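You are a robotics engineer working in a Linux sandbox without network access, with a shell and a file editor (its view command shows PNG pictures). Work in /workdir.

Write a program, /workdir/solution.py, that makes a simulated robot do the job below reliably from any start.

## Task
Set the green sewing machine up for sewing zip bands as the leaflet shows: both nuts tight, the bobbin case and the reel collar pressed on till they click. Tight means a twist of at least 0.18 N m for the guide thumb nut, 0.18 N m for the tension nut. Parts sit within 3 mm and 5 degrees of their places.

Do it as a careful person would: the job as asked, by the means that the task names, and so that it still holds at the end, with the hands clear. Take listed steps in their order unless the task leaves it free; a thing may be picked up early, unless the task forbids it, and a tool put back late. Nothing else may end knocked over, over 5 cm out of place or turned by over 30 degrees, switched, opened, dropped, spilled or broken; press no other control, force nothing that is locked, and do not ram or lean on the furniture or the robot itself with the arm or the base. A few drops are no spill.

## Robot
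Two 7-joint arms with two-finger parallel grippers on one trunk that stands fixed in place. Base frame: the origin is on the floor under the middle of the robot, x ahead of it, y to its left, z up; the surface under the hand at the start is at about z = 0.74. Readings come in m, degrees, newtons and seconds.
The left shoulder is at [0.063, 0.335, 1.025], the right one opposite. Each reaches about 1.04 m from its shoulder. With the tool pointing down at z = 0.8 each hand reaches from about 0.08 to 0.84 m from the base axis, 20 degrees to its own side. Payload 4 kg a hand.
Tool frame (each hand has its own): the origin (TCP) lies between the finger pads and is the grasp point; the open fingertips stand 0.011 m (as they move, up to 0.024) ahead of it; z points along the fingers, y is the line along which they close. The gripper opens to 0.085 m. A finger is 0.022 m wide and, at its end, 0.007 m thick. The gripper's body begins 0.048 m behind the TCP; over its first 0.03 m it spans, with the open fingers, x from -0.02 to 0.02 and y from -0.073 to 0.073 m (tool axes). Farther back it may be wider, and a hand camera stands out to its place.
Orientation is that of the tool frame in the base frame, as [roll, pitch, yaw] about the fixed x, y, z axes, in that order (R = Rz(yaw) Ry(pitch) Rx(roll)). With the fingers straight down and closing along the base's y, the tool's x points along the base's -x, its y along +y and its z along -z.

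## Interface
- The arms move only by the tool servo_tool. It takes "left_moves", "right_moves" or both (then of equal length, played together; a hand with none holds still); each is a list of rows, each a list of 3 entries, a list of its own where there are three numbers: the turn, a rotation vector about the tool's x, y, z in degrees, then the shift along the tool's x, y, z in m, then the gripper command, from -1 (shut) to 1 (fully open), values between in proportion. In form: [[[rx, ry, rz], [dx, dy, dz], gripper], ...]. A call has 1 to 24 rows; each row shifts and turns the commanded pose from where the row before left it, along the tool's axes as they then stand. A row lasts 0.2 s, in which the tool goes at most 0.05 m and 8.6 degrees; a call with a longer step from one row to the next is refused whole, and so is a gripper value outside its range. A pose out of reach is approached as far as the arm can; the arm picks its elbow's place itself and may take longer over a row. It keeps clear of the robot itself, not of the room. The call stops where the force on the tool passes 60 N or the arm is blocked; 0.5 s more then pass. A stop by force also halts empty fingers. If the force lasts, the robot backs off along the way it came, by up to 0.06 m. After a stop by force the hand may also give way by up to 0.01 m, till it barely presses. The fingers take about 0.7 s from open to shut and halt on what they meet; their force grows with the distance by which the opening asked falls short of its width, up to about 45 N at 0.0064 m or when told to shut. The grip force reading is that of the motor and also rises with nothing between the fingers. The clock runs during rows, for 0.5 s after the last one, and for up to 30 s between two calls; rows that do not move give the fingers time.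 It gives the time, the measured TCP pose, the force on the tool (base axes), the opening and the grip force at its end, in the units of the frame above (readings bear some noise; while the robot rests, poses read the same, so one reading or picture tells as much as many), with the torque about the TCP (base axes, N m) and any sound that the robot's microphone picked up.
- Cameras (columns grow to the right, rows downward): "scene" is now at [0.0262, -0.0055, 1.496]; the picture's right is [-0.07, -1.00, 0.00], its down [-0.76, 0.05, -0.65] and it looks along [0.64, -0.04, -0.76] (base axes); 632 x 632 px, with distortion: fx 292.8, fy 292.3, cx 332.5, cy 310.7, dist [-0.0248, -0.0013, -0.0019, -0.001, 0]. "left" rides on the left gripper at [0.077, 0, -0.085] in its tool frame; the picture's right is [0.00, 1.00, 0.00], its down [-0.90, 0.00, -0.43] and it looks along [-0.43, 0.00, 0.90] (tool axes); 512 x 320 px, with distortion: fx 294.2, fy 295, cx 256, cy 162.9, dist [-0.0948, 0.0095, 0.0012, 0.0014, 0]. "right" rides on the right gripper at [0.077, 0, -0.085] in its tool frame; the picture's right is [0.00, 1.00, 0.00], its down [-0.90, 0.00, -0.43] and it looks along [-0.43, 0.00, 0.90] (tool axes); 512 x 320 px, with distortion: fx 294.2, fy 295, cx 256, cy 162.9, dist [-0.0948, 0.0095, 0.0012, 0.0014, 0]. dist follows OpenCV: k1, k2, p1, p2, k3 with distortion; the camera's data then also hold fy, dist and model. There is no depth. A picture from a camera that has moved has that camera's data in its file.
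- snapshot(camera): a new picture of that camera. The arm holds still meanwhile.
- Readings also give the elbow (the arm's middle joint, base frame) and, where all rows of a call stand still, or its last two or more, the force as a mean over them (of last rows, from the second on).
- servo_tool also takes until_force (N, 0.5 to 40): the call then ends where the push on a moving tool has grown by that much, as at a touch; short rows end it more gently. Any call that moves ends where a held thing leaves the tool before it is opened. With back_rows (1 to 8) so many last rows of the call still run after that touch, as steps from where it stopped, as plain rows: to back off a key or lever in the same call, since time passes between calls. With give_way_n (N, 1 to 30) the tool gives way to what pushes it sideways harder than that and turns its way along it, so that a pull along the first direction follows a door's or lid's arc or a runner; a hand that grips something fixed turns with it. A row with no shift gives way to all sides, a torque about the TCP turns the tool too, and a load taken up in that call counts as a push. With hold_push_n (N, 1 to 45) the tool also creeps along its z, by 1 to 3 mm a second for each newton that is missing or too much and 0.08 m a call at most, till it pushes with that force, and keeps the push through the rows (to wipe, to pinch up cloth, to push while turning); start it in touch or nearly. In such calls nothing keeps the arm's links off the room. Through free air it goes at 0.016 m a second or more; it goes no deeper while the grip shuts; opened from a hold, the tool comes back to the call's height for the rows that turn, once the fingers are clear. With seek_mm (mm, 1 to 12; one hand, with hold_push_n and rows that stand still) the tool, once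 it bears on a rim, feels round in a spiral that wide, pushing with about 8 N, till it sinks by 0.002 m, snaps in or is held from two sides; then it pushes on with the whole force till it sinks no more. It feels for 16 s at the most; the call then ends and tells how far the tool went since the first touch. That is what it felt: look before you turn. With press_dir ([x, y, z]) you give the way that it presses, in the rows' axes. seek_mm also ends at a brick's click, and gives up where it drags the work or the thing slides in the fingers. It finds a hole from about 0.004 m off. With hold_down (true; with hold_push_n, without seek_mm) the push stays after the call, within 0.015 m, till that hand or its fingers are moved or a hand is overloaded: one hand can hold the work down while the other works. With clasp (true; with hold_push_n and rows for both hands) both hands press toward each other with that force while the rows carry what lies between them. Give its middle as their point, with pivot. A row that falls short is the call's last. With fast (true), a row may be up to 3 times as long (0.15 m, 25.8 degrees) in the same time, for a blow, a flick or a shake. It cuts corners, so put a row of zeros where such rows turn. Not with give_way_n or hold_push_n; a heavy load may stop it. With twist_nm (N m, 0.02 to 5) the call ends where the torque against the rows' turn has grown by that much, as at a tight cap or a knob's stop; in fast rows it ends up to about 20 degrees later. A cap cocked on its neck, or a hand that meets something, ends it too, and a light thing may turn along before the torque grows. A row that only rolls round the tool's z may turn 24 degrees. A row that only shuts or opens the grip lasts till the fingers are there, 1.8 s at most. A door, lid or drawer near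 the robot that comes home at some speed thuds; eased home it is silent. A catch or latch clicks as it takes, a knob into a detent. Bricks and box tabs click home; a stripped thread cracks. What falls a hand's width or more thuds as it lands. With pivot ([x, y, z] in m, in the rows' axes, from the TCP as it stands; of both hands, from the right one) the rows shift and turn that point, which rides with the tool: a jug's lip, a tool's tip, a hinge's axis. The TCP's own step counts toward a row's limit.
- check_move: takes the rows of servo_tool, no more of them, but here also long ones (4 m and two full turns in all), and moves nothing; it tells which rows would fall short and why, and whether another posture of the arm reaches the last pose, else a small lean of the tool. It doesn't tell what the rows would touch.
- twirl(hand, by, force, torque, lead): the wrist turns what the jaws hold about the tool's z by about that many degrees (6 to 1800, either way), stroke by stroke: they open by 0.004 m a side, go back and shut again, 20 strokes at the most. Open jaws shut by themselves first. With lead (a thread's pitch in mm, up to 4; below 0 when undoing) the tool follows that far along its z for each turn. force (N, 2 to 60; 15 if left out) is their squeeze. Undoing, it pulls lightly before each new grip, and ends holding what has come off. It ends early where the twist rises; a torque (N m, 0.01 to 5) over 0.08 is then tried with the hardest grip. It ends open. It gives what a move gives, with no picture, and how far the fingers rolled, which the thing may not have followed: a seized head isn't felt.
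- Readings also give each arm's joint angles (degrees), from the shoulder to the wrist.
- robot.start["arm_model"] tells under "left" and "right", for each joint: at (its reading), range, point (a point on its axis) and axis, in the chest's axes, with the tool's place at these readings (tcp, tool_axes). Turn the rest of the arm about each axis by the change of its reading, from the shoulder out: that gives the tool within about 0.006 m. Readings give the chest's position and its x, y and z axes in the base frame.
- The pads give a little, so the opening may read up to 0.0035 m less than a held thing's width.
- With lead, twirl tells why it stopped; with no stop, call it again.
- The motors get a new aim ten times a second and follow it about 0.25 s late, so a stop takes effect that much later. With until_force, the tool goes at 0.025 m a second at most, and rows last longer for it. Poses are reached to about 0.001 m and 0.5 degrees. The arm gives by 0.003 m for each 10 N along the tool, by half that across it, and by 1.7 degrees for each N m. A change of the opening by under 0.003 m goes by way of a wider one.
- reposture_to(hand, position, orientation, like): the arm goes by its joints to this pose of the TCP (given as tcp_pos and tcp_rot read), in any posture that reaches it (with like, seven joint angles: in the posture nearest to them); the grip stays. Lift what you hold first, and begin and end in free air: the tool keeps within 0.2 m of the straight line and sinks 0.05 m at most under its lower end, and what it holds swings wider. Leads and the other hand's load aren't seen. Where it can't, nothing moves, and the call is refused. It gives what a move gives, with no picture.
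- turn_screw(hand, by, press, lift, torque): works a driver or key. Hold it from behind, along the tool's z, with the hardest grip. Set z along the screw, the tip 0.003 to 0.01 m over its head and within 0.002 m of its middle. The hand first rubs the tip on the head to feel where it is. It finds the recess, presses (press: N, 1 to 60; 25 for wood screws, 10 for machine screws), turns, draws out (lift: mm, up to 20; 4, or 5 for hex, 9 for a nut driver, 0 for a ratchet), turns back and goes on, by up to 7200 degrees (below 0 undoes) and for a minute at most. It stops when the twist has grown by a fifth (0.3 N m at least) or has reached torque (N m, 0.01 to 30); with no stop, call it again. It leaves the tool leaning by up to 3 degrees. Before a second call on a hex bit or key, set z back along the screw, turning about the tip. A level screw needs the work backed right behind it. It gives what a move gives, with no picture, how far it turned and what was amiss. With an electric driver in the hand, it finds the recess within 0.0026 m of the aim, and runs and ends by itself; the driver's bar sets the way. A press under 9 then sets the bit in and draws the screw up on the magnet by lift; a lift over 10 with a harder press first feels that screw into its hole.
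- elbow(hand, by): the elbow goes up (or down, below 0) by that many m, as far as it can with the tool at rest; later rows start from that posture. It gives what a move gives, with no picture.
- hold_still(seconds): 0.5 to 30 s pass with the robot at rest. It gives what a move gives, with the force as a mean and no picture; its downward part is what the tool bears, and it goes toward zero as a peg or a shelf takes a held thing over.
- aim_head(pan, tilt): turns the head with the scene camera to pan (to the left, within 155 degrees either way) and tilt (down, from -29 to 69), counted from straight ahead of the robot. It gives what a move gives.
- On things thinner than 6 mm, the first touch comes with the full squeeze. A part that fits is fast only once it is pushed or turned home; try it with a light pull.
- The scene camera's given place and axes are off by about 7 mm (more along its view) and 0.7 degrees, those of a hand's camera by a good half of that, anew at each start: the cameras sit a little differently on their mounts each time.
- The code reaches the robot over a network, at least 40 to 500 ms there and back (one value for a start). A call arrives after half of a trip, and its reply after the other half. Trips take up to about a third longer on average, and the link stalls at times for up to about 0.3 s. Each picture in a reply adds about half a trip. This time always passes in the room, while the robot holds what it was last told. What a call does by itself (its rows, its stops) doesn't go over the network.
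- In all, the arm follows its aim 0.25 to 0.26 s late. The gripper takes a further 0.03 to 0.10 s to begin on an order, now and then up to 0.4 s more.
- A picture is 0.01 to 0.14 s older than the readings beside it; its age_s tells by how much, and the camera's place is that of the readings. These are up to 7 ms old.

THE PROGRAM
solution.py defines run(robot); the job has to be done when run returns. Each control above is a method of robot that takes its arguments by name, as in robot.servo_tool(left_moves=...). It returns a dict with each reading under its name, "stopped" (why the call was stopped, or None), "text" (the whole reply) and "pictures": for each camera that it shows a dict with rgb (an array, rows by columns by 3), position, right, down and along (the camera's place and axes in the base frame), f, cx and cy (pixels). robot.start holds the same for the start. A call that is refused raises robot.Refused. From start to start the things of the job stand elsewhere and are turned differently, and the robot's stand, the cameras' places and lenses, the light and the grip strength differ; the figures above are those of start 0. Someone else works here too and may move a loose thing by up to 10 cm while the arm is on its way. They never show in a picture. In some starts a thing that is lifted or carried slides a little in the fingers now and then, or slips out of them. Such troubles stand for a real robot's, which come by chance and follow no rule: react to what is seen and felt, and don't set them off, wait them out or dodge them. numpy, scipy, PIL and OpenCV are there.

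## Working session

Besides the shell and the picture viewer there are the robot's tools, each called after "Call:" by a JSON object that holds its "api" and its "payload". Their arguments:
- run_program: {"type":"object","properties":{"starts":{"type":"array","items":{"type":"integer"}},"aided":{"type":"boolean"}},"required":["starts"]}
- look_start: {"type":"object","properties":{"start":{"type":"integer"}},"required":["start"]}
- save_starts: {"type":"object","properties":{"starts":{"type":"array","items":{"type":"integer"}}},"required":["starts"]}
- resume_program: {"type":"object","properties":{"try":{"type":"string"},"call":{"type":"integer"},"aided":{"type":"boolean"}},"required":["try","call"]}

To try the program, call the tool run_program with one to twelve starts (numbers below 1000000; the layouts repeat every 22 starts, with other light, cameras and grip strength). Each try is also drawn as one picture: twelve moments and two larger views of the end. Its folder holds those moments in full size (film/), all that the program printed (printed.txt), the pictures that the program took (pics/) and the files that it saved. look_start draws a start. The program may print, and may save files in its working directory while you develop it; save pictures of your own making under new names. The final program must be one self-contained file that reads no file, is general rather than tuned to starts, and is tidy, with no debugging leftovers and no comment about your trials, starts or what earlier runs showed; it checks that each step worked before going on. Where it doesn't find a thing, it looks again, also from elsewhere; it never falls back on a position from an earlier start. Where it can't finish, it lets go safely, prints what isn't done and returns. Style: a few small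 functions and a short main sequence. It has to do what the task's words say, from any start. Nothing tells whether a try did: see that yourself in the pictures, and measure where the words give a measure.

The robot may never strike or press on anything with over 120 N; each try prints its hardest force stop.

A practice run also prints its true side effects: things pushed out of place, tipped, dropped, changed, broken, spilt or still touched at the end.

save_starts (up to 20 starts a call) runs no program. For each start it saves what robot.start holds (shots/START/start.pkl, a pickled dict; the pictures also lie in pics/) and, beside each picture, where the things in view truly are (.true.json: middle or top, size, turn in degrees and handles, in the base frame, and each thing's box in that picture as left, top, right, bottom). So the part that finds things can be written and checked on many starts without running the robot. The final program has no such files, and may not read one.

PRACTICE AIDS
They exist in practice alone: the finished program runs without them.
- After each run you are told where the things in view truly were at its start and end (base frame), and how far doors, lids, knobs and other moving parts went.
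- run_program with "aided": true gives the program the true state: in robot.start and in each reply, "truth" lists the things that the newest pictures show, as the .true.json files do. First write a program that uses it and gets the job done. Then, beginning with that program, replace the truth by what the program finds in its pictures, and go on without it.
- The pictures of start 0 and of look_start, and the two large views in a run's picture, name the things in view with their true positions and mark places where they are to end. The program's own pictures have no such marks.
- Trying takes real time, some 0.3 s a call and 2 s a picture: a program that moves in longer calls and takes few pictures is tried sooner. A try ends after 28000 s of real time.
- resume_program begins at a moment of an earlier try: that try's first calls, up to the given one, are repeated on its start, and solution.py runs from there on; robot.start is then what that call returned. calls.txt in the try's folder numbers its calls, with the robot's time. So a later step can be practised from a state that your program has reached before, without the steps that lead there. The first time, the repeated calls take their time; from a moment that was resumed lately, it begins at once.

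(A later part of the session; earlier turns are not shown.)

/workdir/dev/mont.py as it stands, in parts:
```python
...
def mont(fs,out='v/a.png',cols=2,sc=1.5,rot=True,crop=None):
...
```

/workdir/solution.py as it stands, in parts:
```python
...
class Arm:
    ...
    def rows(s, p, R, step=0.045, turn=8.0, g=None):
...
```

Call:
{"api": "run_program", "payload": {"starts": [0]}}

```text
start 0: the program ran to its end; ended at 48 s after 48 calls; force stops 0; side effects: none; picture: runs/006_start0/film.png
truly, at the start (base frame, m): large bobbin middle [0.466, 0.312, 0.761], turned -93.0 degrees; bay cover plate middle [0.629, 0.423, 0.747], turned -84.0 degrees; zip guide middle [0.826, -0.108, 0.747], turned -148.0 degrees; tension disc middle [0.512, -0.429, 0.759], turned -104.0 degrees; tension disc middle [0.496, -0.495, 0.759], turned -104.0 degrees; tension spring middle [0.524, 0.368, 0.749], turned 91.0 degrees; cone dish middle [0.647, -0.468, 0.761], turned -104.0 degrees; small thread cone middle [0.791, -0.473, 0.791], turned 84.0 degrees; zip reel middle [0.73, 0.063, 0.755], turned -177.0 degrees; bobbin case middle [0.472, 0.14, 0.746], turned -14.0 degrees; guide thumb nut middle [0.527, -0.29, 0.758], turned 103.0 degrees; tension nut middle [0.453, 0.086, 0.748], turned 75.0 degrees; reel collar middle [0.546, 0.22, 0.754], turned -20.0 degrees
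truly, at the end (base frame, m): large bobbin middle [0.466, 0.312, 0.761], turned -93.0 degrees; bay cover plate middle [0.629, 0.423, 0.747], turned -84.0 degrees; zip guide middle [0.826, -0.108, 0.747], turned -148.0 degrees; tension disc middle [0.512, -0.429, 0.759], turned -104.0 degrees; tension disc middle [0.496, -0.495, 0.759], turned -104.0 degrees; tension spring middle [0.524, 0.368, 0.749], turned 91.0 degrees; cone dish middle [0.647, -0.468, 0.761], turned -104.0 degrees; small thread cone middle [0.791, -0.473, 0.791], turned 84.0 degrees; zip reel middle [0.73, 0.063, 0.755], turned -177.0 degrees; bobbin case middle [0.472, 0.14, 0.746], turned -14.0 degrees; guide thumb nut middle [0.527, -0.29, 0.758], turned 103.0 degrees; tension nut middle [0.453, 0.086, 0.748], turned 75.0 degrees; reel collar middle [0.546, 0.22, 0.754], turned -20.0 degrees; parts block middle [0.534, 0.275, 0.748], turned -93.0 degrees
59.1  233.4 1087.7] [ 76.6  -0.8 -84.1] ['stopped', 'text', 'taken', 'pictures']
small 23.8 [ 535.   235.2 1002.7] [180.0, 0.0, -179.9] [0.0, 0.1, 0.4] [13.7, 25.8, 3.9, 81.2, -1.8, 73.1, 170.4]
   cam [ 458.1  234.3 1087.1] [ 76.9   -0.77 -84.4 ] ['stopped', 'text', 'taken', 'pictures']
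0.5 0.0643 0.2 25.1
   cam [ 458.1  234.3 1087.1] [ 76.9   -0.77 -84.4 ] ['stopped', 'text', 'taken', 'pictures']
0 0.0424 0.2 26.3
   cam [ 458.1  234.2 1087.1] [ 76.9   -0.87 -84.4 ] ['stopped', 'text', 'taken', 'pictures']
-0.5 0.0209 0.0 27.5
   cam [ 458.1  234.3 1087.1] [ 76.9   -0.77 -84.4 ] ['stopped', 'text', 'taken', 'pictures']
-0.8 0.0087 0.1 28.6
   cam [ 458.1  234.3 1087.1] [ 76.9   -0.77 -84.4 ] ['stopped', 'text', 'taken', 'pictures']
-1 0.0 36.0 29.8
   cam [ 458.1  234.2 1087.1] [ 76.9   -0.87 -84.4 ] ['stopped', 'text', 'taken', 'pictures']
1 0.0848 0.1 31.5
   cam [ 458.1  234.3 1087.1] [ 76.9   -0.77 -84.4 ] ['stopped', 'text', 'taken', 'pictures']
{'stopped': None, 'text': 'left hand would fall short: row 1 (row 1: joint 4 at its end (1 is at the shoulder); short by 0.305 m and 0.0 degrees; no clear posture reaches the last pose from here)', 'left hand would fall short': 'row 1 (row 1: joint 4 at its end (1 is at the shoulder); short by 0.305 m and 0.0 degrees; no clear posture reaches the last pose from here)', 'pictures': {}}
{'stopped': None, 'text': 'every row is in reach', 'every row is in reach': '', 'pictures': {}}
rep 46.4 [ 449.4  249.4 1050.7] [180.0, 0.2, 89.7] [-0.1, -0.1, -0.3] [2.1, 13.2, -11.8, 90.8, 2.5, 76.2, -103.8]
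clock: 46.4
left_tcp_pos: [0.4494, 0.2494, 1.0507]
left_tcp_rot: [180.0, 0.2, 89.7]
left_force: [-0.1, -0.1, -0.3]
left_ft_torque: [-0.01, 0.01, -0.01]
left_opening: 0.0848
left_gripper_force: 0.0
left_joint angles: [2.1, 13.2, -11.8, 90.8, 2.5, 76.2, -103.8]
left_elbow: [0.1544, 0.3338, 1.4364]
right_tcp_pos: [0.4044, -0.219, 1.1056]
right_tcp_rot: [179.9, 0.1, 180.0]
right_force: [-0.9, 1.0, -0.2]
right_ft_torque: [-0.02, 0.03, -0.01]
right_opening: 0.0853
right_gripper_force: 0.0
right_joint angles: [-36.6, 18.8, -74.1, 87.0, 18.1, 87.7, 142.6]
right_elbow: [0.1574, -0.4154, 1.423]
chest position: [-0.0001, -0.0001, 1.0249]
chest axes: [[1.0, 0.0, 0.0], [0.0, 1.0, 0.0], [0.0, 0.0, 1.0]]
head pan, tilt: [-3.8, 49.8]
zero 47.4 [ 449.4  249.5 1050.6] [180.0, 0.2, 89.7] [0.7, 0.2, 0.8] [2.1, 13.3, -11.8, 90.8, 2.5, 76.2, -103.8]
   cam [ 450.   325.8 1134.6] [ 76.01   0.2  -84.27] ['stopped', 'text', 'taken', 'pictures']
```

```bash
cd /workdir; cat $(ls -d runs/*|tail -1)/printed.txt | cut -c1-700
```

```text
start 0.0 [ 357.8  115.8 1181.8] [180.0, 0.0, 180.0] [-0.1, -0.4, -0.9] [32.6, 7.8, -3.5, 73.1, 0.5, 99.1, 143.9]
mv 1.4 [ 447.6  177.6 1092.3] [180.0, -0.1, -179.9] [0.2, -0.7, -0.1] [21.8, 14.3, 0.8, 81.3, -0.3, 84.5, 158.9]
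   cam [ 370.8  176.5 1176.8] [ 76.95  -0.97 -84.37] ['stopped', 'text', 'taken', 'pictures']
hold 2.6 [ 447.2  177.3 1092.8] [180.0, 0.0, 180.0] [0.2, -0.1, -0.4] [21.9, 14.2, 0.8, 81.4, -0.2, 84.4, 158.8]
   cam [ 370.5  176.3 1177. ] [ 76.7  -1.  -84.2] ['stopped', 'text', 'taken', 'pictures']
hold 4.4 [ 447.2  177.2 1092.7] [180.0, 0.0, 180.0] [0.3, -0.2, -1.2] [21.9, 14.2, 0.8, 81.4, -0.2, 84.4, 158.8]
   cam [ 370.5  176.3 1177. ] [ 76.7  -0.9 -84.3] ['stopped', 'text', 'taken', 'pictures']
zero 5.5 [ 447.2  177.3 1092.7] [180.0, 0.0, 180.0] [0.1, -0.1, 0.6] [21.9, 14.2, 0.8, 81.4, -0.2, 84.4, 158.8]
   cam [ 370.5  176.3 1177. ] [ 76.7  -1.  -84.3] ['stopped', 'text', 'taken', 'pictures']
mv 6.9 [ 537.6  239.9 1003.1] [-179.9, -0.2, -179.9] [0.0, 0.4, 0.5] [11.9, 26.1, 2.3, 80.5, -1.2, 73.6, 170.5]
   cam [ 460.8  239.2 1087.2] [ 77.09  -0.71 -83.83] ['stopped', 'text', 'taken', 'pictures']
hold 8.1 [ 537.1  239.6 1003.2] [180.0, 0.0, -179.9] [0.5, -0.1, -0.3] [12.1, 25.9, 2.4, 80.7, -1.1, 73.3, 170.3]
   cam [ 460.4  238.8 1087.7] [ 76.7   -0.67 -84.5 ] ['stopped', 'text', 'taken', 'pictures']
hold 9.8 [ 537.1  239.6 1003.1] [180.0, 0.0, -179.9] [-0.2, 0.1, -1.1] [12.1, 25.9, 2.4, 80.7, -1.1, 73.3, 170.3]
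   cam [ 460.4  238.7 1087.7] [ 76.7   -0.77 -84.6 ] ['stopped', 'text', 'taken', 'pictures']
zero 11.0 [ 537.1  239.6 1003.1] [180.0, 0.0, -179.9] [-0.1, -0.1, 0.7] [12.1, 25.9, 2.4, 80.7, -1.1, 73.3, 170.3]
   cam [ 460.4  238.8 1087.7] [ 76.7   -0.67 -84.6 ] ['stopped', 'text', 'taken', 'pictures']
mv 13.1 [ 450.5  176.5 1091.3] [180.0, 0.0, 180.0] [0.1, 0.2, -0.3] [20.4, 14.8, -1.0, 80.9, 0.3, 84.4, 158.5]
mv 15.1 [ 536.   232.6 1002.2] [180.0, 0.0, 180.0] [0.2, 0.3, -0.3] [13.4, 26.0, 3.1, 80.9, -1.4, 73.1, 169.8]
mv 16.6 [ 447.9  173.5 1095.8] [180.0, 0.0, -179.9] [-0.3, -0.2, -0.3] [21.6, 14.5, -0.3, 80.5, 0.1, 85.0, 158.0]
mv 18.2 [ 538.4  232.  1004.7] [180.0, 0.0, 180.0] [0.4, 0.3, 0.2] [14.0, 26.2, 4.0, 80.0, -1.9, 73.8, 170.1]
small 19.2 [ 537.3  232.8 1004.6] [180.0, 0.0, -179.9] [-0.2, 0.1, 0.1] [13.9, 26.0, 4.0, 80.3, -1.8, 73.7, 170.2]
   cam [ 460.8  232.3 1089. ] [ 76.5   -0.37 -84.4 ] ['stopped', 'text', 'taken', 'pictures']
small 20.4 [ 537.2  234.  1003.7] [180.0, 0.0, -179.9] [0.0, -0.2, -0.1] [13.7, 26.1, 4.0, 80.5, -1.8, 73.5, 170.3]
   cam [ 460.6  233.  1088.1] [ 76.6   -0.87 -84.4 ] ['stopped', 'text', 'taken', 'pictures']
small 21.5 [ 537.3  233.9 1003.9] [180.0, 0.0, 180.0] [-0.6, -0.1, 0.8] [13.8, 26.1, 4.0, 80.4, -1.8, 73.5, 170.3]
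   cam [ 460.6  232.9 1088.2] [ 76.7  -1.  -84.3] ['stopped', 'text', 'taken', 'pictures']
small 22.7 [ 535.7  234.2 1003.6] [180.0, 0.0, 180.0] [-0.7, -0.3, 1.2] [13.8, 25.9, 3.9, 80.8, -1.8, 73.4, 170.3]
   cam [ 459.1  233.4 1087.7] [ 76.6  -0.8 -84.1] ['stopped', 'text', 'taken', 'pictures']
small 23.8 [ 535.   235.2 1002.7] [180.0, 0.0, -179.9] [0.0, 0.1, 0.4] [13.7, 25.8, 3.9, 81.2, -1.8, 73.1, 170.4]
   cam [ 458.1  234.3 1087.1] [ 76.9   -0.77 -84.4 ] ['stopped', 'text', 'taken', 'pictures']
0.5 0.0643 0.2 25.1
   cam [ 458.1  234.3 1087.1] [ 76.9   -0.77 -84.4 ] ['stopped', 'text', 'taken', 'pictures']
0 0.0424 0.2 26.3
   cam [ 458.1  234.2 1087.1] [ 76.9   -0.87 -84.4 ] ['stopped', 'text', 'taken', 'pictures']
-0.5 0.0209 0.0 27.5
   cam [ 458.1  234.3 1087.1] [ 76.9   -0.77 -84.4 ] ['stopped', 'text', 'taken', 'pictures']
-0.8 0.0087 0.1 28.6
   cam [ 458.1  234.3 1087.1] [ 76.9   -0.77 -84.4 ] ['stopped', 'text', 'taken', 'pictures']
-1 0.0 36.0 29.8
   cam [ 458.1  234.2 1087.1] [ 76.9   -0.87 -84.4 ] ['stopped', 'text', 'taken', 'pictures']
1 0.0848 0.1 31.5
   cam [ 458.1  234.3 1087.1] [ 76.9   -0.77 -84.4 ] ['stopped', 'text', 'taken', 'pictures']
{'stopped': None, 'text': 'left hand would fall short: row 1 (row 1: joint 4 at its end (1 is at the shoulder); short by 0.305 m and 0.0 degrees; no clear posture reaches the last pose from here)', 'left hand would fall short': 'row 1 (row 1: joint 4 at its end (1 is at the shoulder); short by 0.305 m and 0.0 degrees; no clear posture reaches the last pose from here)', 'pictures': {}}
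{'stopped': None, 'text': 'every row is in reach', 'every row is in reach': '', 'pictures': {}}
rep 46.4 [ 449.4  249.4 1050.7] [180.0, 0.2, 89.7] [-0.1, -0.1, -0.3] [2.1, 13.2, -11.8, 90.8, 2.5, 76.2, -103.8]
clock: 46.4
left_tcp_pos: [0.4494, 0.2494, 1.0507]
left_tcp_rot: [180.0, 0.2, 89.7]
left_force: [-0.1, -0.1, -0.3]
left_ft_torque: [-0.01, 0.01, -0.01]
left_opening: 0.0848
left_gripper_force: 0.0
left_joint angles: [2.1, 13.2, -11.8, 90.8, 2.5, 76.2, -103.8]
left_elbow: [0.1544, 0.3338, 1.4364]
right_tcp_pos: [0.4044, -0.219, 1.1056]
right_tcp_rot: [179.9, 0.1, 180.0]
right_force: [-0.9, 1.0, -0.2]
right_ft_torque: [-0.02, 0.03, -0.01]
right_opening: 0.0853
right_gripper_force: 0.0
right_joint angles: [-36.6, 18.8, -74.1, 87.0, 18.1, 87.7, 142.6]
right_elbow: [0.1574, -0.4154, 1.423]
chest position: [-0.0001, -0.0001, 1.0249]
chest axes: [[1.0, 0.0, 0.0], [0.0, 1.0, 0.0], [0.0, 0.0, 1.0]]
head pan, tilt: [-3.8, 49.8]
zero 47.4 [ 449.4  249.5 1050.6] [180.0, 0.2, 89.7] [0.7, 0.2, 0.8] [2.1, 13.3, -11.8, 90.8, 2.5, 76.2, -103.8]
   cam [ 450.   325.8 1134.6] [ 76.01   0.2  -84.27] ['stopped', 'text', 'taken', 'pictures']
```

```bash
cd /workdir
cat > dev/base1.py <<'E'
import numpy as np, cv2, pickle
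from scipy.spatial.transform import Rotation as Rot
np.set_printoptions(suppress=True,precision=2,linewidth=150)
DOWN=np.diag([-1.,1,-1])
def rot(v): return Rot.from_rotvec(np.radians(v)).as_matrix()
def orient(yaw,lean=(0,0)):
    return rot([lean[1],-lean[0],0])@rot([0,0,yaw])@DOWN
def split(R):
    z=R[:,2]; h=np.hypot(z[0],z[1]); lean=z[:2]/max(h,1e-9)*np.degrees(np.arctan2(h,-z[2]))
    Z=orient(0,lean).T@R
    return -np.degrees(np.arctan2(Z[1,0],Z[0,0])),lean
class Arm:
    def __init__(s, robot, side):
        s.r, s.side = robot, side; s.sh=np.array([0.06,0.335 if side=='left' else -0.335,1.025])
        s.take(robot.start); s.g = 1.0; s.n=0
    def take(s, rep):
        s.rep = rep
        s.pos = np.array(rep[s.side+'_tcp_pos']); s.rot = Rot.from_euler('xyz', rep[s.side+'_tcp_rot'], degrees=True).as_matrix()
        s.q=np.array(rep[s.side+'_joint angles']); s.f=np.array(rep[s.side+'_force']); s.open=rep[s.side+'_opening']; s.tq=np.array(rep[s.side+'_ft_torque'])
        return rep
    def az(s,p,R):
        w=p-0.3095*R[:,2]-s.sh; return np.degrees(np.arctan2(w[1],w[0]))
    def path(s,p,R,step=0.045):
        y0,l0=split(s.rot); y1,l1=split(R)
        roll0=180-s.q[6] if s.side=='left' else 180+s.q[6]
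        a0=s.az(s.pos,s.rot); y0+=360*np.round((a0+roll0-y0)/360)
        a1=s.az(p,R); y1=a1+(y1-a1)%360
        if abs((y1-y0+180)%360-180)<25 and abs(y1-y0)>180 and not 20<(y1-a1)<340: y1=y0+(y1-y0+180)%360-180
        n=int(np.ceil(max(np.linalg.norm(p-s.pos)/step,np.hypot(y1-y0,np.linalg.norm(l1-l0))/7.5,1)))
        return [(s.pos+(p-s.pos)*t,orient(y0+(y1-y0)*t,l0+(l1-l0)*t)) for t in np.arange(1,n+1)/n]
    def play(s,poses,idle=0,**k):
        for i in range(0,len(poses),22):
            p,R=s.pos,s.rot; rows=[]
            if i: p,R=poses[i-1]
            for q,Q in poses[i:i+22]:
                rows.append([np.degrees(Rot.from_matrix(R.T@Q).as_rotvec()).tolist(),(R.T@(q-p)).tolist(),s.g]); p,R=q,Q
            rows+=[[[0,0,0],[0,0,0],s.g]]*idle
            rep=s.take(s.r.servo_tool(**{s.side+'_moves':rows},**k))
            if rep['stopped']: break
        return rep
    def go(s,p,R=None,step=0.045,idle=2,quiet=False,**k):
        p=np.array(p,float); R=s.rot if R is None else R
        rep=s.play(s.path(p,R,step),idle,**k)
        if not quiet: print(s.side,'go',p*1000,'err',((s.pos-p)*1000).round(1), np.degrees(Rot.from_matrix(R.T@s.rot).as_rotvec()).round(1), rep['stopped'], s.q)
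        return rep
    def grip(s,w):
        s.g=float(np.clip(w/0.0425-1,-1,1)); return s.take(s.r.servo_tool(**{s.side+'_moves':[[[0,0,0],[0,0,0],s.g]]}))
    def snap(s):
        r=s.r.snapshot(camera=s.side); p=r['pictures'][s.side]
        pickle.dump(dict(p,side=s.side,tcp=s.pos,rot=s.rot,open=s.open,truth=r.get('truth')),open(f'shot_{s.side}_{s.n:03d}.pkl','wb')); s.n+=1
        return p
CAM=np.array([0.0765,0,-0.0843]); AL=np.array([-0.43,0,0.903])
def view(arm, target, dist, yaw, lean=(0,0)):
    R=orient(yaw,lean)
    arm.go(np.array(target)-R@(CAM+AL*dist),R); arm.take(arm.r.hold_still(seconds=0.5))
    return arm.snap()
E
cat dev/base1.py > solution.py; cat >> solution.py <<'E'
def run(robot):
    L,Rr=Arm(robot,'left'),Arm(robot,'right')
    z=[[0,0,0],[0,0,0],1]
    def pr(tag,r):
        p=L.pos; L.take(r); print(tag,(L.pos-p)*1000,L.pos*1000,r['left_tcp_rot'])
    for d in (0.00002,0.0003,0.003,0.02):
        for k in range(8): pr(f'{d}',robot.servo_tool(left_moves=[[[0,0,0],[0,0,d*(-1)**k],1],z,z]))
    for k in range(6): pr('uf',robot.servo_tool(left_moves=[[[0,0,0],[0,0,0.005*(-1)**k],1]]*4,until_force=5))
    for k in range(4): pr('roll',robot.servo_tool(left_moves=[[[0,0,-20*(-1)**k],[0,0,0],1]]*2+[z,z]))
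    Rr.go([0.33,-0.45,1.1],orient(-60))
    T=[0.57,0.05,0.78]
    view(L,T,0.42,0); view(L,[0.55,0.1,0.78],0.30,10); view(L,[0.53,0.08,0.78],0.23,0,(10,0)); view(L,[0.55,-0.03,0.82],0.36,0,(20,0))
    view(L,[0.55,0.2,0.76],0.35,40); view(L,[0.6,0.2,0.76],0.40,90,(0,-15)); view(L,[0.62,0.2,0.76],0.40,150,(20,0)); view(L,[0.6,0.15,0.76],0.40,200,(20,0))
    view(L,[0.58,0.12,0.78],0.40,270,(0,0)); view(L,[0.57,0.1,0.78],0.27,270,(0,0)); view(L,[0.57,0.03,0.88],0.36,270,(0,-35))
    view(L,[0.57,0.05,0.82],0.38,300,(0,-10))
    L.go([0.40,0.25,1.05],orient(90))
    T=[0.57,-0.15,0.78]
    view(Rr,T,0.42,-10); view(Rr,[0.55,-0.1,0.78],0.34,0,(15,0)); view(Rr,[0.57,-0.1,0.88],0.3,0,(35,0)); view(Rr,[0.55,-0.3,0.78],0.33,-30)
    view(Rr,[0.6,-0.3,0.76],0.40,-90,(0,15)); view(Rr,[0.62,-0.3,0.76],0.40,-150,(20,0)); view(Rr,[0.68,-0.15,0.76],0.42,-180,(30,10))
    view(Rr,[0.6,-0.27,0.78],0.40,-270); view(Rr,[0.58,-0.2,0.88],0.38,-270,(0,35));view(Rr,[0.82,-0.11,0.75],0.28,-160,(30,12))
    Rr.go([0.7,-0.25,1.08],orient(-160,(25,0)))
    # hands seen by one another
    view(Rr,[0.40,0.12,1.12],0.36,90,(0,64.5)); 
    L.go([0.40,0.12,1.02],orient(0));Rr.snap(); L.grip(0.03);Rr.snap(); L.go([0.40,0.12,1.02],orient(90));Rr.snap();L.grip(0.085);Rr.snap()
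    for g in (0.07,0.06,0.05,0.04,0.03,0.02,0.01,0): L.grip(g);L.snap()
E
```

```text
(no output)
```

Call:
{"api": "run_program", "payload": {"starts": [0], "aided": true}}

```text
start 0: the program ran to its end; ended at 171 s after 139 calls; force stops 0; side effects: none; picture: runs/007_start0/film.png
truly, at the start (base frame, m): large bobbin middle [0.466, 0.312, 0.761], turned -93.0 degrees; bay cover plate middle [0.629, 0.423, 0.747], turned -84.0 degrees; zip guide middle [0.826, -0.108, 0.747], turned -148.0 degrees; tension disc middle [0.512, -0.429, 0.759], turned -104.0 degrees; tension disc middle [0.496, -0.495, 0.759], turned -104.0 degrees; tension spring middle [0.524, 0.368, 0.749], turned 91.0 degrees; cone dish middle [0.647, -0.468, 0.761], turned -104.0 degrees; small thread cone middle [0.791, -0.473, 0.791], turned 84.0 degrees; zip reel middle [0.73, 0.063, 0.755], turned -177.0 degrees; bobbin case middle [0.472, 0.14, 0.746], turned -14.0 degrees; guide thumb nut middle [0.527, -0.29, 0.758], turned 103.0 degrees; tension nut middle [0.453, 0.086, 0.748], turned 75.0 degrees; reel collar middle [0.546, 0.22, 0.754], turned -20.0 degrees
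truly, at the end (base frame, m): large bobbin middle [0.466, 0.312, 0.761], turned -93.0 degrees; bay cover plate middle [0.629, 0.423, 0.747], turned -84.0 degrees; zip guide middle [0.826, -0.108, 0.747], turned -148.0 degrees; tension disc middle [0.512, -0.429, 0.759], turned -104.0 degrees; tension disc middle [0.496, -0.495, 0.759], turned -104.0 degrees; tension spring middle [0.524, 0.368, 0.749], turned 91.0 degrees; cone dish middle [0.647, -0.468, 0.761], turned -104.0 degrees; zip reel middle [0.73, 0.063, 0.755], turned -177.0 degrees; bobbin case middle [0.472, 0.14, 0.746], turned -14.0 degrees; guide thumb nut middle [0.527, -0.29, 0.758], turned 103.0 degrees; tension nut middle [0.453, 0.086, 0.748], turned 75.0 degrees; reel collar middle [0.546, 0.22, 0.754], turned -20.0 degrees; parts block middle [0.534, 0.275, 0.748], turned -93.0 degrees
  85.6  89.4]
left go [ 603.01  152.25 1048.49] err [ 0.1 -1.7  1.5] [ 0.1  0.2 -0.3] None [ 44.6  25.   35.   80.9 -10.7  58.6  19.1]
left go [ 589.62  182.66 1050.89] err [-0.5 -0.9  0. ] [ 0.  -0.2 -0.2] None [ 50.8  24.1  48.   85.4 -17.4  58.7 -22.1]
left go [ 580.   215.5 1056.9] err [-0.1  0.6 -0.9] [-0.1 -0.1  0.1] None [ 39.9  38.5  58.9  63.8 -32.4  93.2 -79.5]
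left go [570.   139.6  939.51] err [ 4.3  2.9 -1.1] [-0.3  0.  -0.3] None [ 48.4  45.5  56.7  75.6 -37.6  77.9 -82.8]
left go [ 570.    232.25 1032.32] err [-3.1 -1.9  0.2] [0.1 0.1 0.1] None [ 17.5  35.6  46.4  79.  -55.7  94.5 -57.8]
left go [ 526.55  169.06 1061.84] err [ 1.  -0.7  1.9] [-0.1 -0.1  0.1] None [  47.7   31.3   61.2   75.8  -37.    89.8 -109.1]
left go [ 400.  250. 1050.] err [-0.1  0.2  1.7] [-0.2 -0.2  0.1] None [34.1  6.2 23.7 99.3 -2.5 75.2 80.2]
right go [ 467.48 -131.92 1074.96] err [-0.6  0.4  3.1] [0.  0.  0.1] None [-11.1  32.5 -66.5  75.4  29.5  90.3 118.4]
right go [ 425.03 -100.    977.09] err [-0.9  2.  -2.1] [-0.2  0.2 -0.2] None [ -8.4  26.7 -66.3 105.9  42.6  60.3 105.7]
right go [ 419.97 -100.   1002.74] err [ 0.3 -1.3  0.8] [-0.  -0.4 -0. ] None [ -1.7  12.8 -61.5 119.9  58.7  49.1  84.2]
right go [ 493.36 -267.3   993.69] err [0.4 3.2 0. ] [0.2 0.2 0.1] None [-28.6  32.3 -59.7  89.7  28.5  74.9 115. ]
right go [ 600.   -279.42 1052.18] err [-2.  -2.8 -1.5] [ 0.1 -0.1 -0.1] None [-24.5  39.2 -45.6  61.6  12.4  85.3  76.5]
right go [ 603.01 -252.25 1048.49] err [2.  1.1 0.7] [-0.1  0.1  0.3] None [ -7.8  21.9 -26.   84.6  17.4  56.8   7.6]
right go [ 623.47 -203.54 1062.95] err [-1.5  0.1  0.9] [ 0.2 -0.2 -0.1] None [ -7.   18.1 -23.1  91.7   6.3  40.3 -16.7]
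right go [ 600.  -365.5 1056.9] err [ 0.9 -0.7 -2.4] [0.2 0.  0. ] None [ -3.9  32.7   0.2  60.   -0.2  87.2 -86. ]
right go [ 580.   -419.65 1042.19] err [0.4 0.2 1. ] [ 0.  -0.2 -0.2] None [-31.   41.1  -8.2  57.8 -26.6  96.3 -65.1]
right go [ 771.3  -130.97  915.9 ] err [-1.4  0.9 -0.4] [ 0.  -0.3  0.2] None [  6.2  45.9 -15.   72.5  12.4  31.   -2.7]
right go [ 700. -250. 1080.] err [-2.6 -1.2  0.2] [-0.   0.2  0. ] None [  1.2  29.1 -13.4  67.8  13.2  59.4   4.1]
right go [ 400.   -131.03 1152.99] err [3.9 0.6 1.4] [-0.   0.2  0.2] None [-26.1  11.4 -15.4 107.5 -59.7  85.7 -60.7]
left go [ 400.  120. 1020.] err [-0.6 -1.3  0. ] [ 0.   0.3 -0.1] None [ 38.3  14.2   8.6  95.   -2.4  71.2 150.8]
left go [ 400.  120. 1020.] err [ 0.2  1.3 -0.3] [0.4 0.1 0.1] None [51.3 14.2 25.4 96.2 -6.4 70.6 65.6]
```

```bash
cd /workdir; cat $(ls -d runs/*|tail -1)/printed.txt | cut -c1-300 | head -58
```

```text
2e-05 [ 0.1 -0.2  0. ] [ 357.9  115.6 1181.8] [180.0, 0.0, 180.0]
2e-05 [0. 0. 0.] [ 357.9  115.6 1181.8] [180.0, 0.0, 180.0]
2e-05 [-0.1  0.   0. ] [ 357.8  115.6 1181.8] [180.0, 0.0, 180.0]
2e-05 [0. 0. 0.] [ 357.8  115.6 1181.8] [180.0, 0.0, 180.0]
2e-05 [0.1 0.  0. ] [ 357.9  115.6 1181.8] [180.0, 0.0, 180.0]
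2e-05 [-0.1  0.   0. ] [ 357.8  115.6 1181.8] [180.0, 0.0, 180.0]
2e-05 [0. 0. 0.] [ 357.8  115.6 1181.8] [180.0, 0.0, 180.0]
2e-05 [0.1 0.  0. ] [ 357.9  115.6 1181.8] [180.0, 0.0, 180.0]
0.0003 [0. 0. 0.] [ 357.9  115.6 1181.8] [180.0, 0.0, 180.0]
0.0003 [0. 0. 0.] [ 357.9  115.6 1181.8] [180.0, 0.0, 180.0]
0.0003 [-0.1  0.   0. ] [ 357.8  115.6 1181.8] [180.0, 0.0, 180.0]
0.0003 [0.  0.2 1.1] [ 357.8  115.8 1182.9] [180.0, 0.0, 180.0]
0.0003 [-0.9 -0.1 -1.5] [ 356.9  115.7 1181.4] [180.0, 0.0, 180.0]
0.0003 [ 0.2 -0.1  0.7] [ 357.1  115.6 1182.1] [180.0, 0.0, 180.0]
0.0003 [0. 0. 0.] [ 357.1  115.6 1182.1] [180.0, 0.0, 180.0]
0.0003 [1.  1.3 0.3] [ 358.1  116.9 1182.4] [180.0, 0.0, -179.9]
0.003 [-1.2 -1.1 -3.1] [ 356.9  115.8 1179.3] [180.0, 0.0, 180.0]
0.003 [ 0.1 -0.2  3. ] [ 357.   115.6 1182.3] [180.0, 0.0, -179.9]
0.003 [ 0.1  0.2 -3.6] [ 357.1  115.8 1178.7] [180.0, 0.0, 180.0]
0.003 [-0.3 -0.2  2.9] [ 356.8  115.6 1181.6] [180.0, 0.0, 180.0]
0.003 [ 0.3  1.  -2.8] [ 357.1  116.6 1178.8] [180.0, 0.0, -179.9]
0.003 [1.  0.1 1.9] [ 358.1  116.7 1180.7] [180.0, 0.0, -179.9]
0.003 [-0.6 -0.9 -2.7] [ 357.5  115.8 1178. ] [180.0, 0.0, 180.0]
0.003 [0.  0.3 2.9] [ 357.5  116.1 1180.9] [180.0, 0.0, 180.0]
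0.02 [  0.1  -0.3 -19.1] [ 357.6  115.8 1161.8] [180.0, 0.0, -179.9]
0.02 [-0.6  1.2 19.6] [ 357.   117.  1181.4] [180.0, 0.0, -179.9]
0.02 [ -0.1   1.1 -20.3] [ 356.9  118.1 1161.1] [180.0, 0.0, -179.9]
0.02 [-0.2 -1.  20.1] [ 356.7  117.1 1181.2] [180.0, 0.0, 180.0]
0.02 [  1.   -0.9 -19.4] [ 357.7  116.2 1161.8] [180.0, 0.0, 180.0]
0.02 [ 0.1  0.3 19.4] [ 357.8  116.5 1181.2] [180.0, 0.0, 180.0]
0.02 [  0.   -2.4 -19.7] [ 357.8  114.1 1161.5] [180.0, 0.0, 180.0]
0.02 [ 1.   0.3 20.5] [ 358.8  114.4 1182. ] [180.0, 0.0, 180.0]
uf [ -1.    1.5 -19.9] [ 357.8  115.9 1162.1] [180.0, 0.0, -179.9]
uf [-0.7  0.8 19.2] [ 357.1  116.7 1181.3] [180.0, 0.0, 180.0]
uf [  0.2  -1.9 -20.6] [ 357.3  114.8 1160.7] [180.0, 0.0, 180.0]
uf [ 0.6  0.3 20.6] [ 357.9  115.1 1181.3] [180.0, 0.0, 180.0]
uf [  0.   -0.1 -19.4] [ 357.9  115.  1161.9] [180.0, 0.0, 180.0]
uf [ 0.   1.8 19.5] [ 357.9  116.8 1181.4] [180.0, 0.0, -179.9]
roll [ 0.  -0.5  1.2] [ 357.9  116.3 1182.6] [179.9, 0.0, -140.1]
roll [-0.6 -1.   0. ] [ 357.3  115.3 1182.6] [-179.9, 0.0, 180.0]
roll [-0.5  0.2 -0.3] [ 356.8  115.5 1182.3] [179.9, 0.0, -139.9]
roll [0.6 0.5 0. ] [ 357.4  116.  1182.3] [-180.0, 0.1, -179.9]
right go [ 330. -450. 1100.] err [ 1.2 -3.  -1.1] [-0.  -0.1  0. ] None [-84.5  -1.3 -57.4  97.4  -1.1  83.2 147.2]
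left go [ 465.9    50.   1074.96] err [ 0.9 -0.8  1.4] [-0.  -0.1 -0.2] None [ 32.4  25.5  -3.6  68.    1.6  86.4 144.1]
left go [498.3   90.88 966.6 ] err [-0.1 -2.8  0. ] [-0.2  0.4  0.2] None [ 28.6  29.9  -0.1  81.3   0.   69.2 141.5]
left go [486.51  80.   897.63] err [-1.   2.9 -2.8] [-0.1 -0.1 -0.2] None [ 31.2  28.5  -3.4 100.   10.7  43.7 138.6]
left go [ 394.07  -30.   1019.48] err [0.5 2.7 0.2] [ 0.2 -0.2  0.1] None [ 54.3  18.1  -3.9  93.3  21.2  59.1 112.8]
left go [493.31 152.43 991.75] err [-0.6 -2.4 -0.2] [-0.   0.2  0.1] None [ 26.2  24.3   5.8  85.7  -2.7  70.3 120.1]
left go [ 600.    179.42 1052.18] err [ 0.3  1.5 -0.8] [-0.2 -0.2  0.2] None [ 14.5  33.6  14.3  61.5 -22.8  85.6  89.4]
left go [ 603.01  152.25 1048.49] err [ 0.1 -1.7  1.5] [ 0.1  0.2 -0.3] None [ 44.6  25.   35.   80.9 -10.7  58.6  19.1]
left go [ 589.62  182.66 1050.89] err [-0.5 -0.9  0. ] [ 0.  -0.2 -0.2] None [ 50.8  24.1  48.   85.4 -17.4  58.7 -22.1]
left go [ 580.   215.5 1056.9] err [-0.1  0.6 -0.9] [-0.1 -0.1  0.1] None [ 39.9  38.5  58.9  63.8 -32.4  93.2 -79.5]
left go [570.   139.6  939.51] err [ 4.3  2.9 -1.1] [-0.3  0.  -0.3] None [ 48.4  45.5  56.7  75.6 -37.6  77.9 -82.8]
left go [ 570.    232.25 1032.32] err [-3.1 -1.9  0.2] [0.1 0.1 0.1] None [ 17.5  35.6  46.4  79.  -55.7  94.5 -57.8]
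left go [ 526.55  169.06 1061.84] err [ 1.  -0.7  1.9] [-0.1 -0.1  0.1] None [  47.7   31.3   61.2   75.8  -37.    89.8 -109.1]
left go [ 400.  250. 1050.] err [-0.1  0.2  1.7] [-0.2 -0.2  0.1] None [34.1  6.2 23.7 99.3 -2.5 75.2 80.2]
right go [ 467.48 -131.92 1074.96] err [-0.6  0.4  3.1] [0.  0.  0.1] None [-11.1  32.5 -66.5  75.4  29.5  90.3 118.4]
right go [ 425.03 -100.    977.09] err [-0.9  2.  -2.1] [-0.2  0.2 -0.2] None [ -8.4  26.7 -66.3 105.9  42.6  60.3 105.7]
```

```bash
cd /workdir; cat dev/base1.py > solution.py; cat >> solution.py <<'E'
def run(robot):
    L,Rr=Arm(robot,'left'),Arm(robot,'right')
    z=[[0,0,0],[0,0,0],1]
    L.go([0.5,0.25,1.0],orient(60))
    log={}
    def seq(tag,n,rows,**k):
        out=[L.pos]
        for i in range(n):
            L.take(robot.servo_tool(left_moves=rows(i),**k)); out.append(L.pos)
        log[tag]=np.array(out)
    seq('3mm',40,lambda i:[[[0,0,0],[0,0,0.003*(-1)**i],1],z,z])
    seq('100mm',30,lambda i:[[[0,0,0],[0,0,0.025*(-1)**i],1]]*4+[z,z])
    seq('1mm',40,lambda i:[[[0,0,0],[0,0,0.001*(-1)**i],1],z,z])
    seq('walk.3',30,lambda i:[[[0,0,0],[0,0,0.0003],1],z,z])
    seq('walk.1',30,lambda i:[[[0,0,0],[0,0,0.0001],1],z,z])
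    seq('hp',10,lambda i:[z,z],hold_push_n=1)
    pickle.dump(log,open('log.pkl','wb'))
E
sed -i "s/seq('hp',10.*//" solution.py
```

```text
(no output)
```

Call:
{"api": "run_program", "payload": {"starts": [0]}}

```text
start 0: the program ran to its end; ended at 226 s after 171 calls; force stops 0; side effects: none; picture: runs/008_start0/film.png
truly, at the start (base frame, m): large bobbin middle [0.466, 0.312, 0.761], turned -93.0 degrees; bay cover plate middle [0.629, 0.423, 0.747], turned -84.0 degrees; zip guide middle [0.826, -0.108, 0.747], turned -148.0 degrees; tension disc middle [0.512, -0.429, 0.759], turned -104.0 degrees; tension disc middle [0.496, -0.495, 0.759], turned -104.0 degrees; tension spring middle [0.524, 0.368, 0.749], turned 91.0 degrees; cone dish middle [0.647, -0.468, 0.761], turned -104.0 degrees; small thread cone middle [0.791, -0.473, 0.791], turned 84.0 degrees; zip reel middle [0.73, 0.063, 0.755], turned -177.0 degrees; bobbin case middle [0.472, 0.14, 0.746], turned -14.0 degrees; guide thumb nut middle [0.527, -0.29, 0.758], turned 103.0 degrees; tension nut middle [0.453, 0.086, 0.748], turned 75.0 degrees; reel collar middle [0.546, 0.22, 0.754], turned -20.0 degrees
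truly, at the end (base frame, m): large bobbin middle [0.466, 0.312, 0.761], turned -93.0 degrees; bay cover plate middle [0.629, 0.423, 0.747], turned -84.0 degrees; zip guide middle [0.826, -0.108, 0.747], turned -148.0 degrees; tension disc middle [0.512, -0.429, 0.759], turned -104.0 degrees; tension disc middle [0.496, -0.495, 0.759], turned -104.0 degrees; tension spring middle [0.524, 0.368, 0.749], turned 91.0 degrees; cone dish middle [0.647, -0.468, 0.761], turned -104.0 degrees; small thread cone middle [0.791, -0.473, 0.791], turned 84.0 degrees; zip reel middle [0.73, 0.063, 0.755], turned -177.0 degrees; bobbin case middle [0.472, 0.14, 0.746], turned -14.0 degrees; guide thumb nut middle [0.527, -0.29, 0.758], turned 103.0 degrees; tension nut middle [0.453, 0.086, 0.748], turned 75.0 degrees; reel collar middle [0.546, 0.22, 0.754], turned -20.0 degrees; parts block middle [0.534, 0.275, 0.748], turned -93.0 degrees; scrap tray middle [0.567, 0.57, 0.752], turned -90.0 degrees; leaflet middle [0.885, 0.202, 0.873], turned -86.0 degrees
left go [ 500.  250. 1000.] err [-1.5 -1.1 -2.9] [-0.2  0.  -0.2] None [ 17.9  21.2  10.7  89.6  -4.   69.7 113.3]
```

```bash
cd /workdir; python3 - <<'E'
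import pickle,glob,numpy as np
np.set_printoptions(suppress=True,precision=1,linewidth=250)
log=pickle.load(open(sorted(glob.glob('runs/*'))[-1]+'/log.pkl','rb'))
for k,v in log.items():
    v=(v-v[0])*1000
    print(k); print(v.T)
E
```

```text
3mm
[[ 0.  -0.2  1.1  2.3  3.2  3.3  2.1  2.1  1.5  2.2  1.9  1.5  1.5  0.4  0.5  1.1  1.3  0.7  1.8  0.5  1.4  1.4  1.3  1.3  1.4  1.3  1.2  1.1  1.2  2.   1.8  1.4  1.5  1.9  0.8  0.9  0.7  1.8  1.7  1.4  1.4]
 [ 0.  -0.1  0.3  0.   0.  -0.1  0.2 -0.1  0.5  0.7  0.5  0.6  0.8  0.8  0.6  1.7  0.3  0.6  0.5  0.7  1.5  1.6  0.5  1.6  0.5  1.5  2.4  1.6  1.6  1.7  0.5  0.4  0.6  1.7  1.5  1.2  0.2  1.2  1.2  0.3  0.4]
 [ 0.  -1.1  2.3 -0.4  3.   0.7  3.9  0.5  3.7  1.   3.9  1.1  3.2  1.1  4.2  1.1  3.4  0.7  3.  -0.1  2.8 -0.2  1.8 -0.4  2.9 -0.4  2.2  0.1  3.   0.   2.8  0.3  3.8  0.2  3.1 -0.2  3.6  0.4  3.7  0.4  2.6]]
100mm
[[   0.    -0.6   -0.1    0.9    1.6    0.2    1.     1.3    1.2    2.7    0.8    1.1    3.3    0.4    1.1   -0.6    1.1    0.8   -1.8   -1.5    0.2    0.5    2.8    0.7    0.9   -0.1   -1.2   -2.3    0.5    1.3    0.2]
 [   0.     1.1    0.3    0.    -0.4    1.7    0.6    1.2   -0.1   -0.5    1.    -1.2    2.3    0.7   -0.8    1.3    1.8    0.     0.2   -1.7    0.     1.5    0.3    0.8    1.     0.3    0.4    0.     0.5   -0.2   -0.1]
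 [   0.   -99.2    1.1  -98.3    1.4  -98.8    0.4  -99.4   -1.1  -98.4    1.4  -99.4    0.1 -101.3    1.3 -100.9    0.8  -99.5    1.8  -96.7    0.2  -99.2   -0.2 -101.6   -0.9  -99.3   -1.5  -99.9    1.5 -100.1    0.4]]
1mm
[[ 0.   0.  -0.1  0.  -1.2 -0.9 -1.  -1.  -0.7 -0.9  0.1 -0.9 -0.9 -0.9 -0.9 -0.1  0.   0.   0.1  0.1  0.1  0.2  0.1  0.1  0.   0.2  0.2 -0.1 -0.8 -0.8  0.5 -0.7 -0.8  0.3 -0.8 -0.7  0.4  0.2  0.4  0.6  0.4]
 [ 0.   0.3  0.2  0.6  0.3  1.5  1.5  1.5  2.3  2.6  2.5  1.5  0.4  0.6  0.6  0.4 -0.5 -0.4  0.5  0.4  0.4  0.5  0.6  0.6  0.7  0.4  0.4  0.8  0.9  0.9  1.7  1.   0.8  0.9  0.9  0.9  0.7  2.   1.9  1.6  0.7]
 [ 0.  -1.3  0.  -1.3  0.1 -1.   0.  -0.1  1.  -0.1  0.9 -0.1  1.2  1.1  1.1  0.   1.3  0.1  0.3  0.2  0.2 -1.   0.3 -1.   0.3 -0.9 -0.8 -1.8 -0.8 -1.   0.2 -0.9  0.2 -1.6 -0.6 -0.7  0.2 -0.8  0.2 -1.1  0.1]]
walk.3
[[ 0.   0.3 -0.2 -0.4 -1.4 -0.3 -0.3 -0.4 -0.4 -0.4 -0.4 -0.4 -0.5 -0.5 -0.3 -0.3 -0.4 -0.3 -0.4 -0.4 -0.4 -0.4 -0.4 -0.4 -0.3 -0.3 -0.5 -0.5 -0.6 -0.5 -0.5]
 [ 0.   0.8  0.9  1.   1.2  0.1  0.1  0.   0.   0.1  0.1  0.1  0.2  0.2  0.9  0.9 -0.1  0.9  1.1  1.1  1.1  1.   1.   1.   1.2  1.2  1.1  1.1  0.3  1.1  1. ]
 [ 0.  -0.3 -0.4 -0.5 -1.2 -1.4 -1.3 -2.3 -2.2 -3.3 -3.2 -3.2 -4.3 -4.2 -4.3 -4.3 -4.4 -4.5 -5.5 -5.4 -5.4 -6.4 -6.3 -6.3 -7.5 -7.4 -8.4 -8.3 -8.4 -9.4 -9.3]]
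walk.1
[[ 0.   0.2  0.2  0.2  0.2  0.2  0.2  1.1  1.1  1.1 -0.1 -0.1  0.   1.1  1.2  1.2  1.1  1.  -0.2 -0.1 -0.2  0.4  0.4  0.4  0.4  0.4  0.4  0.4  0.4  0.5  0.4]
 [ 0.  -1.2 -1.1 -1.2 -1.1 -1.2 -1.1 -0.9 -0.9 -0.9 -1.9 -1.9 -1.9 -1.  -0.9 -0.9 -1.3 -1.2 -1.2  0.  -1.1 -1.4 -1.5 -1.5 -1.5 -1.5 -1.5 -1.5 -1.6 -1.6 -1.4]
 [ 0.   0.   0.   0.   0.   0.   0.  -0.2 -0.1 -0.1 -0.1 -0.1 -0.1 -0.1 -1.4 -1.3 -0.9 -1.  -0.5 -0.7 -1.6 -1.6 -1.5 -1.5 -1.5 -1.5 -2.6 -2.5 -3.5 -3.4 -2.3]]
```

```bash
cd /workdir
cat > dev/ba.py <<'E'
import pickle,glob,numpy as np,cv2,sys
from scipy.spatial.transform import Rotation as Rot
from scipy.optimize import least_squares
np.set_printoptions(suppress=True,precision=3,linewidth=150)
S=[pickle.load(open(f'runs/007_start0/shot_left_{i:03d}.pkl','rb')) for i in range(12)]+[pickle.load(open(f'runs/007_start0/shot_right_{i:03d}.pkl','rb')) for i in range(10)]
K=np.array([[294.2,0,256],[0,295,162.9],[0,0,1]]);D=S[0]['dist']
def cam(s,m):
    R=np.stack([s['right'],s['down'],s['along']],1); u,_,v=np.linalg.svd(R);R=u@v
    return s['position']+R@m[:3]*1e-3, R@Rot.from_rotvec(np.radians(m[3:6])).as_matrix()
if __name__=='__main__':
    # rectify on planes and match with SIFT
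    sift=cv2.SIFT_create(contrastThreshold=0.01)
    F=[]
    for s in S:
        g=cv2.cvtColor(s['rgb'],cv2.COLOR_RGB2GRAY); g=cv2.resize(g,None,fx=2,fy=2,interpolation=cv2.INTER_CUBIC)
        k,d=sift.detectAndCompute(g,None); p=(np.array([a.pt for a in k])-0.25+0.5)/2-0.5
        ok=~((p[:,1]>205)&(np.abs(p[:,0]-256)>90)); p=p[ok];d=d[ok]
        n=cv2.undistortPoints(p[:,None],K,D)[:,0]; F.append((np.c_[n,np.ones(len(n))],d))
    M=[]
    for i in range(len(S)):
        for j in range(i):
            m=cv2.BFMatcher().knnMatch(F[i][1],F[j][1],k=2); m=[a for a,b in m if a.distance<0.7*b.distance]
            for a in m: M.append((i,j,*F[i][0][a.queryIdx],*F[j][0][a.trainIdx]))
    M=np.array(M);I=M[:,0].astype(int);J=M[:,1].astype(int);print(len(M))
    def res(x,mode=0):
        C=[cam(s,x[:6] if s['side']=='left' else x[6:12]) for s in S]
        P=np.array([c[0] for c in C]);R=np.array([c[1] for c in C])
        if mode==1:
            P=P+np.array([s['tcp']+s['rot']@[0.0767,0,-0.0843]-s['position'] for s in S])
        def ray(n,I):
            n=n.copy()
            if len(x)>12: n[:,:2]=(n[:,:2]+x[13:15]/295)*(1+x[12]/100)
            return np.einsum('nij,nj->ni',R[I],n)
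        a=ray(M[:,2:5],I);b=ray(M[:,5:8],J);t=P[J]-P[I]
        e=np.einsum('ni,ni->n',np.cross(a,b),t)
        return 295*e/np.sqrt((np.cross(b,t)**2).sum(1)+(np.cross(a,t)**2).sum(1))
    for mode,n in((0,12),(1,12),(0,15)):
        x=np.zeros(n)
        for sc in(5,2,1,0.4): x=least_squares(res,x,args=(mode,),loss='cauchy',f_scale=sc).x
        r=res(x,mode);print(mode,x,'inl',(abs(r)<1).sum(),np.median(abs(r[abs(r)<1.5])),np.log1p((r/.4)**2).sum())
E
python3 dev/ba.py; python3 -c "
from dev.mont import *
fs=sorted(glob.glob('runs/007_start0/pics/*.png'))[3:]
mont([fs[i] for i in (6,9,10,18,20,21,22,24,26)],sc=1.2,cols=3)"
```

```text
8813
0 [ 0.099 -5.092  9.657 -0.193  0.021  0.154 -1.655  1.262  1.911 -0.385 -0.072  0.193] inl 4102 0.1913565710698721 41412.253110438076
1 [ 0.078 -4.872  9.126 -0.151  0.023  0.175 -1.966  1.179  1.559 -0.33  -0.026  0.131] inl 4105 0.1749233505114972 41279.12443653472
0 [ -3549226.517  -3601430.529 -15693925.103        -9.048        15.636        30.594  -3249316.682    706121.449 -14544955.618         0.664
        12.904       -18.391       -99.999      9414.686    -11618.146] inl 8813 0.0006046212036072245 0.10703078590602011
```

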